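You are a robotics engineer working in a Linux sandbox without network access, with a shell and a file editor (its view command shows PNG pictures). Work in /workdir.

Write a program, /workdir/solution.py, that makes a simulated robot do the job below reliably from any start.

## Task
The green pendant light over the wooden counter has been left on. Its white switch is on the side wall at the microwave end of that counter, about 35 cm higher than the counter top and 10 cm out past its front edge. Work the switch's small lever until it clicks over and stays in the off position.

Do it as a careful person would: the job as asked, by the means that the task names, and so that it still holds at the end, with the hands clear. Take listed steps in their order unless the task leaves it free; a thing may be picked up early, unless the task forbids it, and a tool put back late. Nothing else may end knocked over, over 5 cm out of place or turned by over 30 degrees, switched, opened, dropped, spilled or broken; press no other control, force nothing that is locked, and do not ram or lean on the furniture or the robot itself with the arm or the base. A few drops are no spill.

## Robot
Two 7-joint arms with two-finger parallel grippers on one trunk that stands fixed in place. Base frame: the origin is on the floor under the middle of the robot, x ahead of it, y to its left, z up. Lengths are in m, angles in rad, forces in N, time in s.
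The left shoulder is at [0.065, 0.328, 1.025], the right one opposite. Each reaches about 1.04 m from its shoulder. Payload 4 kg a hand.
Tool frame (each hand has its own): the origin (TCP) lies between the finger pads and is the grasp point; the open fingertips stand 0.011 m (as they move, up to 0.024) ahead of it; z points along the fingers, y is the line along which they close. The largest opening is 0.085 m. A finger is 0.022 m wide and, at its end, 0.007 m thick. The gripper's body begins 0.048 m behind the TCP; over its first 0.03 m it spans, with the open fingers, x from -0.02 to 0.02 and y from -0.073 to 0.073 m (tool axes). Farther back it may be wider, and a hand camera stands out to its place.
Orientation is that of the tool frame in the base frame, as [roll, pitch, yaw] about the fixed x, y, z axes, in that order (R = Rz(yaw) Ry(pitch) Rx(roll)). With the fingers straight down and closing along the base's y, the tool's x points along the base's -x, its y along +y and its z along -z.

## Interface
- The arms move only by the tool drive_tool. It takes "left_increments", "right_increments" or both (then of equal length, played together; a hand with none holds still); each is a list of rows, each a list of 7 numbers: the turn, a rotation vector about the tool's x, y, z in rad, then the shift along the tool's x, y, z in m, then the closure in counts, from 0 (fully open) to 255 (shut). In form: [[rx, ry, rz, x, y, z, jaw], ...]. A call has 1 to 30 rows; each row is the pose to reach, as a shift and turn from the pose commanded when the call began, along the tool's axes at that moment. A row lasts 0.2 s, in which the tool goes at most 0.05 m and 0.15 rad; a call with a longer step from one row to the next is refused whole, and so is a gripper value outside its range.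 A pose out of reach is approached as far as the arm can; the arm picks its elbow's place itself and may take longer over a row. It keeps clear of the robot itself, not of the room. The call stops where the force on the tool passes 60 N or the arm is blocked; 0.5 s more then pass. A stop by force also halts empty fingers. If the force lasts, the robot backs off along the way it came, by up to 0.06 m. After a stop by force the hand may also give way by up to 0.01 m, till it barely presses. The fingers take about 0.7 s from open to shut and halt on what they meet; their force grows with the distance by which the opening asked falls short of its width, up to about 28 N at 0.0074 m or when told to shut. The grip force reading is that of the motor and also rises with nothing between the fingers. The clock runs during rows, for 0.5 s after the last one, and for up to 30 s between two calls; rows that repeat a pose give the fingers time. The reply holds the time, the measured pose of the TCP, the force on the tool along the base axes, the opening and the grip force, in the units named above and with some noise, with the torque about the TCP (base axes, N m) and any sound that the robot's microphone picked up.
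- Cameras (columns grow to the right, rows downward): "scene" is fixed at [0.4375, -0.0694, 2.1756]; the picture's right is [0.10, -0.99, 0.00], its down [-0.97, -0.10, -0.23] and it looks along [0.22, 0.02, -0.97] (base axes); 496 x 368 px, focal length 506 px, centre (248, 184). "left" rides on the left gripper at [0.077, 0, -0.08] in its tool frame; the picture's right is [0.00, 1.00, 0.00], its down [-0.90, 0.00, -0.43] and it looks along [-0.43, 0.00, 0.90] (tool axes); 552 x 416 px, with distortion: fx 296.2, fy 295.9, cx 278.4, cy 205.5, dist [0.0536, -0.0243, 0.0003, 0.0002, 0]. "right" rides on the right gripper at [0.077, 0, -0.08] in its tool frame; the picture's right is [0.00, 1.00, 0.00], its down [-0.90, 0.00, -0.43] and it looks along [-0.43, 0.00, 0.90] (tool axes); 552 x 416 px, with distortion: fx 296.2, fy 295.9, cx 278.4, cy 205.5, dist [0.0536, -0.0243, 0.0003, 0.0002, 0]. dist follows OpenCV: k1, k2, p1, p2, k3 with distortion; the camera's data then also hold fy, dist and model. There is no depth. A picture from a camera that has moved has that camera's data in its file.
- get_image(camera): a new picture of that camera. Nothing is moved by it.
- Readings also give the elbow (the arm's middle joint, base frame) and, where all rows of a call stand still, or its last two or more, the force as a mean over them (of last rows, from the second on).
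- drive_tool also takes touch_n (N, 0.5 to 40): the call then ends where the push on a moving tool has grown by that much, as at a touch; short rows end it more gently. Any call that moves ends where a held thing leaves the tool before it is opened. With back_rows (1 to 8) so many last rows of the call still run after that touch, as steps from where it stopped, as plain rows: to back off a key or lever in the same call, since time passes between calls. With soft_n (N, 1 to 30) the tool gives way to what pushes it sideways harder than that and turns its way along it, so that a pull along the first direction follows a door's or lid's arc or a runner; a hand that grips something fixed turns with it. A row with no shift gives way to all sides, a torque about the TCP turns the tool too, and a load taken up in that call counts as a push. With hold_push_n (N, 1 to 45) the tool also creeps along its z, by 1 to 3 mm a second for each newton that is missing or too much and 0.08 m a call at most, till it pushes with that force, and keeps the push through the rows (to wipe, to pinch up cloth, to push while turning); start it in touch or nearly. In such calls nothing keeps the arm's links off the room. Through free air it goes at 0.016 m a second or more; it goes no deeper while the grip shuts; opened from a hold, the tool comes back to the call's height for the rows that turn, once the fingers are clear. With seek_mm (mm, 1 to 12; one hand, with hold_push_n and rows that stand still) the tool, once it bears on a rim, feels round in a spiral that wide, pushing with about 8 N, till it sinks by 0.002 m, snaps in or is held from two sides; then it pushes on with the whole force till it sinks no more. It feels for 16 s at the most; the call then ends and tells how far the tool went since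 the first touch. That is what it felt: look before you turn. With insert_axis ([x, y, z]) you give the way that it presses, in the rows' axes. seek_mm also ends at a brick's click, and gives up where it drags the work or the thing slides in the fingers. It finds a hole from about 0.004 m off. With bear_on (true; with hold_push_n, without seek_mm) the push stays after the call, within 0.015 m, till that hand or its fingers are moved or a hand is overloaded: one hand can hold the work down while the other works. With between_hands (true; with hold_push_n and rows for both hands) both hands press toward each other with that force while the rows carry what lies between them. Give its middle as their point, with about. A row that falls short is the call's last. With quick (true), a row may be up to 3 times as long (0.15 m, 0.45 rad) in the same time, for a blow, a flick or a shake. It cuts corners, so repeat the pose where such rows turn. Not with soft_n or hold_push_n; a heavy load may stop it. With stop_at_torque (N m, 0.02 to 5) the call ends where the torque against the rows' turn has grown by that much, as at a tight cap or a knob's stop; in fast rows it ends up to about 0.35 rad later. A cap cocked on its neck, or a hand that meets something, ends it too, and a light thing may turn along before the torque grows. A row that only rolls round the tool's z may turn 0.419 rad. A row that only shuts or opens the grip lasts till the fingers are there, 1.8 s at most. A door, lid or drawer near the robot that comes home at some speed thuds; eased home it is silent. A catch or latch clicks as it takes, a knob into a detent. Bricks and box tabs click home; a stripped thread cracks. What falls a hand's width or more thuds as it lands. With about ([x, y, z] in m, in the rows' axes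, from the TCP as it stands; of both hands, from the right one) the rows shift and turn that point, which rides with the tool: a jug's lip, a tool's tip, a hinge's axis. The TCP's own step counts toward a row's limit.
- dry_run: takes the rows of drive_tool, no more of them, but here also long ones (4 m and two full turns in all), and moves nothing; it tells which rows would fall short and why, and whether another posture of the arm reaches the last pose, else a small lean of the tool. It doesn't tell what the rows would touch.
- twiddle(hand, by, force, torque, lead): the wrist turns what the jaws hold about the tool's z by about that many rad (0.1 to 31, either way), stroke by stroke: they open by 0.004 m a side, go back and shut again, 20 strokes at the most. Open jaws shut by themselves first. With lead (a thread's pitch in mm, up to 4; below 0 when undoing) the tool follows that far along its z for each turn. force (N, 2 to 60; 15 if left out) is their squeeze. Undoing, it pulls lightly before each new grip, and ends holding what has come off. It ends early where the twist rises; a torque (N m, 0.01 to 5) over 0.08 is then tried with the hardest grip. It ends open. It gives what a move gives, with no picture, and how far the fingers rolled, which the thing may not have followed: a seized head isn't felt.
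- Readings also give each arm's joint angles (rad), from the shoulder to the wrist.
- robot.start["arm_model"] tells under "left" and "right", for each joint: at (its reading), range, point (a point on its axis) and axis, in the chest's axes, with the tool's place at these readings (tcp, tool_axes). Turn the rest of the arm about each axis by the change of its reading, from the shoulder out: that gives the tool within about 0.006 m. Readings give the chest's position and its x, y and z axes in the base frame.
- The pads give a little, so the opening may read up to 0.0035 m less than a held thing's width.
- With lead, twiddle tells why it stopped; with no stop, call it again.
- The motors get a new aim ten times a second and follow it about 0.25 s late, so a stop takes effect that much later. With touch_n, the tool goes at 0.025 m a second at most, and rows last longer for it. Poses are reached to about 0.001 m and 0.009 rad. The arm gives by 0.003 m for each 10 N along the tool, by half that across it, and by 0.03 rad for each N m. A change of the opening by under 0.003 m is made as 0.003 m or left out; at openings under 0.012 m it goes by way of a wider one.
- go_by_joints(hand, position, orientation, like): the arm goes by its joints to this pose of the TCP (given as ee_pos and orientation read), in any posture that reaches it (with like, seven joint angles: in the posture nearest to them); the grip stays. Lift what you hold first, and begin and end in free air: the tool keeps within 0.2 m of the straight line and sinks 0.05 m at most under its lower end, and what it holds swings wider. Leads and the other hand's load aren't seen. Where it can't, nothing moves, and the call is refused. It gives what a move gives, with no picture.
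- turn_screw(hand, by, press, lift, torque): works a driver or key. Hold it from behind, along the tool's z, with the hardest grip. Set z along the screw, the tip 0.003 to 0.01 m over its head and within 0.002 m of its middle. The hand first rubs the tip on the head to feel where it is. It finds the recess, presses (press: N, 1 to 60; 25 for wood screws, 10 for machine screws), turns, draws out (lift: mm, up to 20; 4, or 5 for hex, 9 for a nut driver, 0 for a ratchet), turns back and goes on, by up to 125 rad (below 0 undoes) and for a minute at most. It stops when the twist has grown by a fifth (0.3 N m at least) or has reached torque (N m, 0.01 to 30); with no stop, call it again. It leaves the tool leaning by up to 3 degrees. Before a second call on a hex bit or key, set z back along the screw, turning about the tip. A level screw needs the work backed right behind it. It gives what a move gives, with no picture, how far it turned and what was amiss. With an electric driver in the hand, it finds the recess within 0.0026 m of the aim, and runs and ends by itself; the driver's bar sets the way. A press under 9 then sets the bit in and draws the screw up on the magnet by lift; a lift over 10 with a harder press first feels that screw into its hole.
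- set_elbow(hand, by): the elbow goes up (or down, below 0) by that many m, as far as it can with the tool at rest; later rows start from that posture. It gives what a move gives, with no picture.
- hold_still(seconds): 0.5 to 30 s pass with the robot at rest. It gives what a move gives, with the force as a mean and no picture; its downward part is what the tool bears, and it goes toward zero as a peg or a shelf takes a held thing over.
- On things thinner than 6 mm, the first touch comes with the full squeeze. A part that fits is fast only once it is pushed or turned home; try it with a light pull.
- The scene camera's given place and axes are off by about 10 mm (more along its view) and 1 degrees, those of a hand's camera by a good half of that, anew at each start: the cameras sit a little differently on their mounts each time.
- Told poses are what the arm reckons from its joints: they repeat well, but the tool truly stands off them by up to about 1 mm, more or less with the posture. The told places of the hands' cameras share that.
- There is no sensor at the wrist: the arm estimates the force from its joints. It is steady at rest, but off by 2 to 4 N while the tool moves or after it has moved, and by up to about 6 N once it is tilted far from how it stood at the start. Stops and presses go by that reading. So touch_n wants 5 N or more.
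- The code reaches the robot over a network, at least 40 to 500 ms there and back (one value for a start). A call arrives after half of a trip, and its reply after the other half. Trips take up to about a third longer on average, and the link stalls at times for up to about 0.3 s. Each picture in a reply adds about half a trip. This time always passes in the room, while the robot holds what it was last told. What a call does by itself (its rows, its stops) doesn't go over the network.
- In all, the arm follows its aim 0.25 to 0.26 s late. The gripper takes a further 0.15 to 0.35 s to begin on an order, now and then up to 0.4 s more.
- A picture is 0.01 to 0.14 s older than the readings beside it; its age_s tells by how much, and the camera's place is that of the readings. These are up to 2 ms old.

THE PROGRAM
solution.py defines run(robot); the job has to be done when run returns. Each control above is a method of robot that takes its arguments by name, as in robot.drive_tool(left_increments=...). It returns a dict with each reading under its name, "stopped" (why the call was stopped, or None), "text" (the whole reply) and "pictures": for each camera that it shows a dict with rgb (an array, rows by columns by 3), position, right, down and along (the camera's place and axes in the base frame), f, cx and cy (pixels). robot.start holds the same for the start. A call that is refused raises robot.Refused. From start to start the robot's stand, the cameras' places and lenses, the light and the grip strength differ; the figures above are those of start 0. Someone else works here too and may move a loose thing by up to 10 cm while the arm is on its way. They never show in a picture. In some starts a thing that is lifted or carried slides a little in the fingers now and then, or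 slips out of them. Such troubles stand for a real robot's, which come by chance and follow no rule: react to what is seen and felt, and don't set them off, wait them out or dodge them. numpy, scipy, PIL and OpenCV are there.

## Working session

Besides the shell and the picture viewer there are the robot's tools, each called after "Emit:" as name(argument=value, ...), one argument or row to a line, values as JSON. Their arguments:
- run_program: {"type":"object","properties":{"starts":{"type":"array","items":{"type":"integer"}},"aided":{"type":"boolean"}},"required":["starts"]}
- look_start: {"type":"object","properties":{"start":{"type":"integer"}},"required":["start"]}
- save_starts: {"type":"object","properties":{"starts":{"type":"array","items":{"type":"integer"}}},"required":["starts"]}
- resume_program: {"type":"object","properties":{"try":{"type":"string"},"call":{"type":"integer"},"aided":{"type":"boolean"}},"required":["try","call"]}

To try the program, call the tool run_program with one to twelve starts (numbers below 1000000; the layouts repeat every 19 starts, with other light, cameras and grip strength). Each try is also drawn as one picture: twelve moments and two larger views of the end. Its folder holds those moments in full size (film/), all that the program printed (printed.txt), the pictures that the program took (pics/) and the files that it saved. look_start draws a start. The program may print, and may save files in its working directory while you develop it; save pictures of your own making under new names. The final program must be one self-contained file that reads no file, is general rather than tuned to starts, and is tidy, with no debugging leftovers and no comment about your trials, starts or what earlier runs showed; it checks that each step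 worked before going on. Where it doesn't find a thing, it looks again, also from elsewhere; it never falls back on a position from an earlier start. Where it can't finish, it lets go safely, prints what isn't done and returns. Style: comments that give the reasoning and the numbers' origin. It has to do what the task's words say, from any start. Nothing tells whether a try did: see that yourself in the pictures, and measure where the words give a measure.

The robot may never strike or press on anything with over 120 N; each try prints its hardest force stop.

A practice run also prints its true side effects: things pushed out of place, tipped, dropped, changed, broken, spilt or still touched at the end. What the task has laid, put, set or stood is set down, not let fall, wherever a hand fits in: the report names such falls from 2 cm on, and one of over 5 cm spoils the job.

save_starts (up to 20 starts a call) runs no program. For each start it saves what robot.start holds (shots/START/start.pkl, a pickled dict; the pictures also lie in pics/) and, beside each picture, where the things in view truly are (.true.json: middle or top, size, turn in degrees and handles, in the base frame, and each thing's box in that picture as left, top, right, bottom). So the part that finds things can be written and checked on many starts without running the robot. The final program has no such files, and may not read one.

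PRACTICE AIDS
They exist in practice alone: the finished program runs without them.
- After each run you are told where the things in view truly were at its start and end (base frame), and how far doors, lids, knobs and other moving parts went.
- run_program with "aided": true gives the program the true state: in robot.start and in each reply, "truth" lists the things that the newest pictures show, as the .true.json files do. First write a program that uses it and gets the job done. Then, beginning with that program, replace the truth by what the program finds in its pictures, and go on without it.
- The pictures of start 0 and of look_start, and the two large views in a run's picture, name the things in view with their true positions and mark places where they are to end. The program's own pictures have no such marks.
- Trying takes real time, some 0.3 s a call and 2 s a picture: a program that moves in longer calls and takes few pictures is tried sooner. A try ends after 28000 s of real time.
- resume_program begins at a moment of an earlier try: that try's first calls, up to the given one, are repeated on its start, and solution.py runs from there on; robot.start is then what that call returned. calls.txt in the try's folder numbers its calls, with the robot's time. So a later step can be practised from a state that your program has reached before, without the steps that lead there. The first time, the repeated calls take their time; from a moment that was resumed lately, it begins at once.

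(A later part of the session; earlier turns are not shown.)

```bash
cd /workdir && cmp solution.py good.py && echo identical && python3 -m py_compile solution.py && echo compiles && wc -l solution.py
```

```text
identical
compiles
502 solution.py
```

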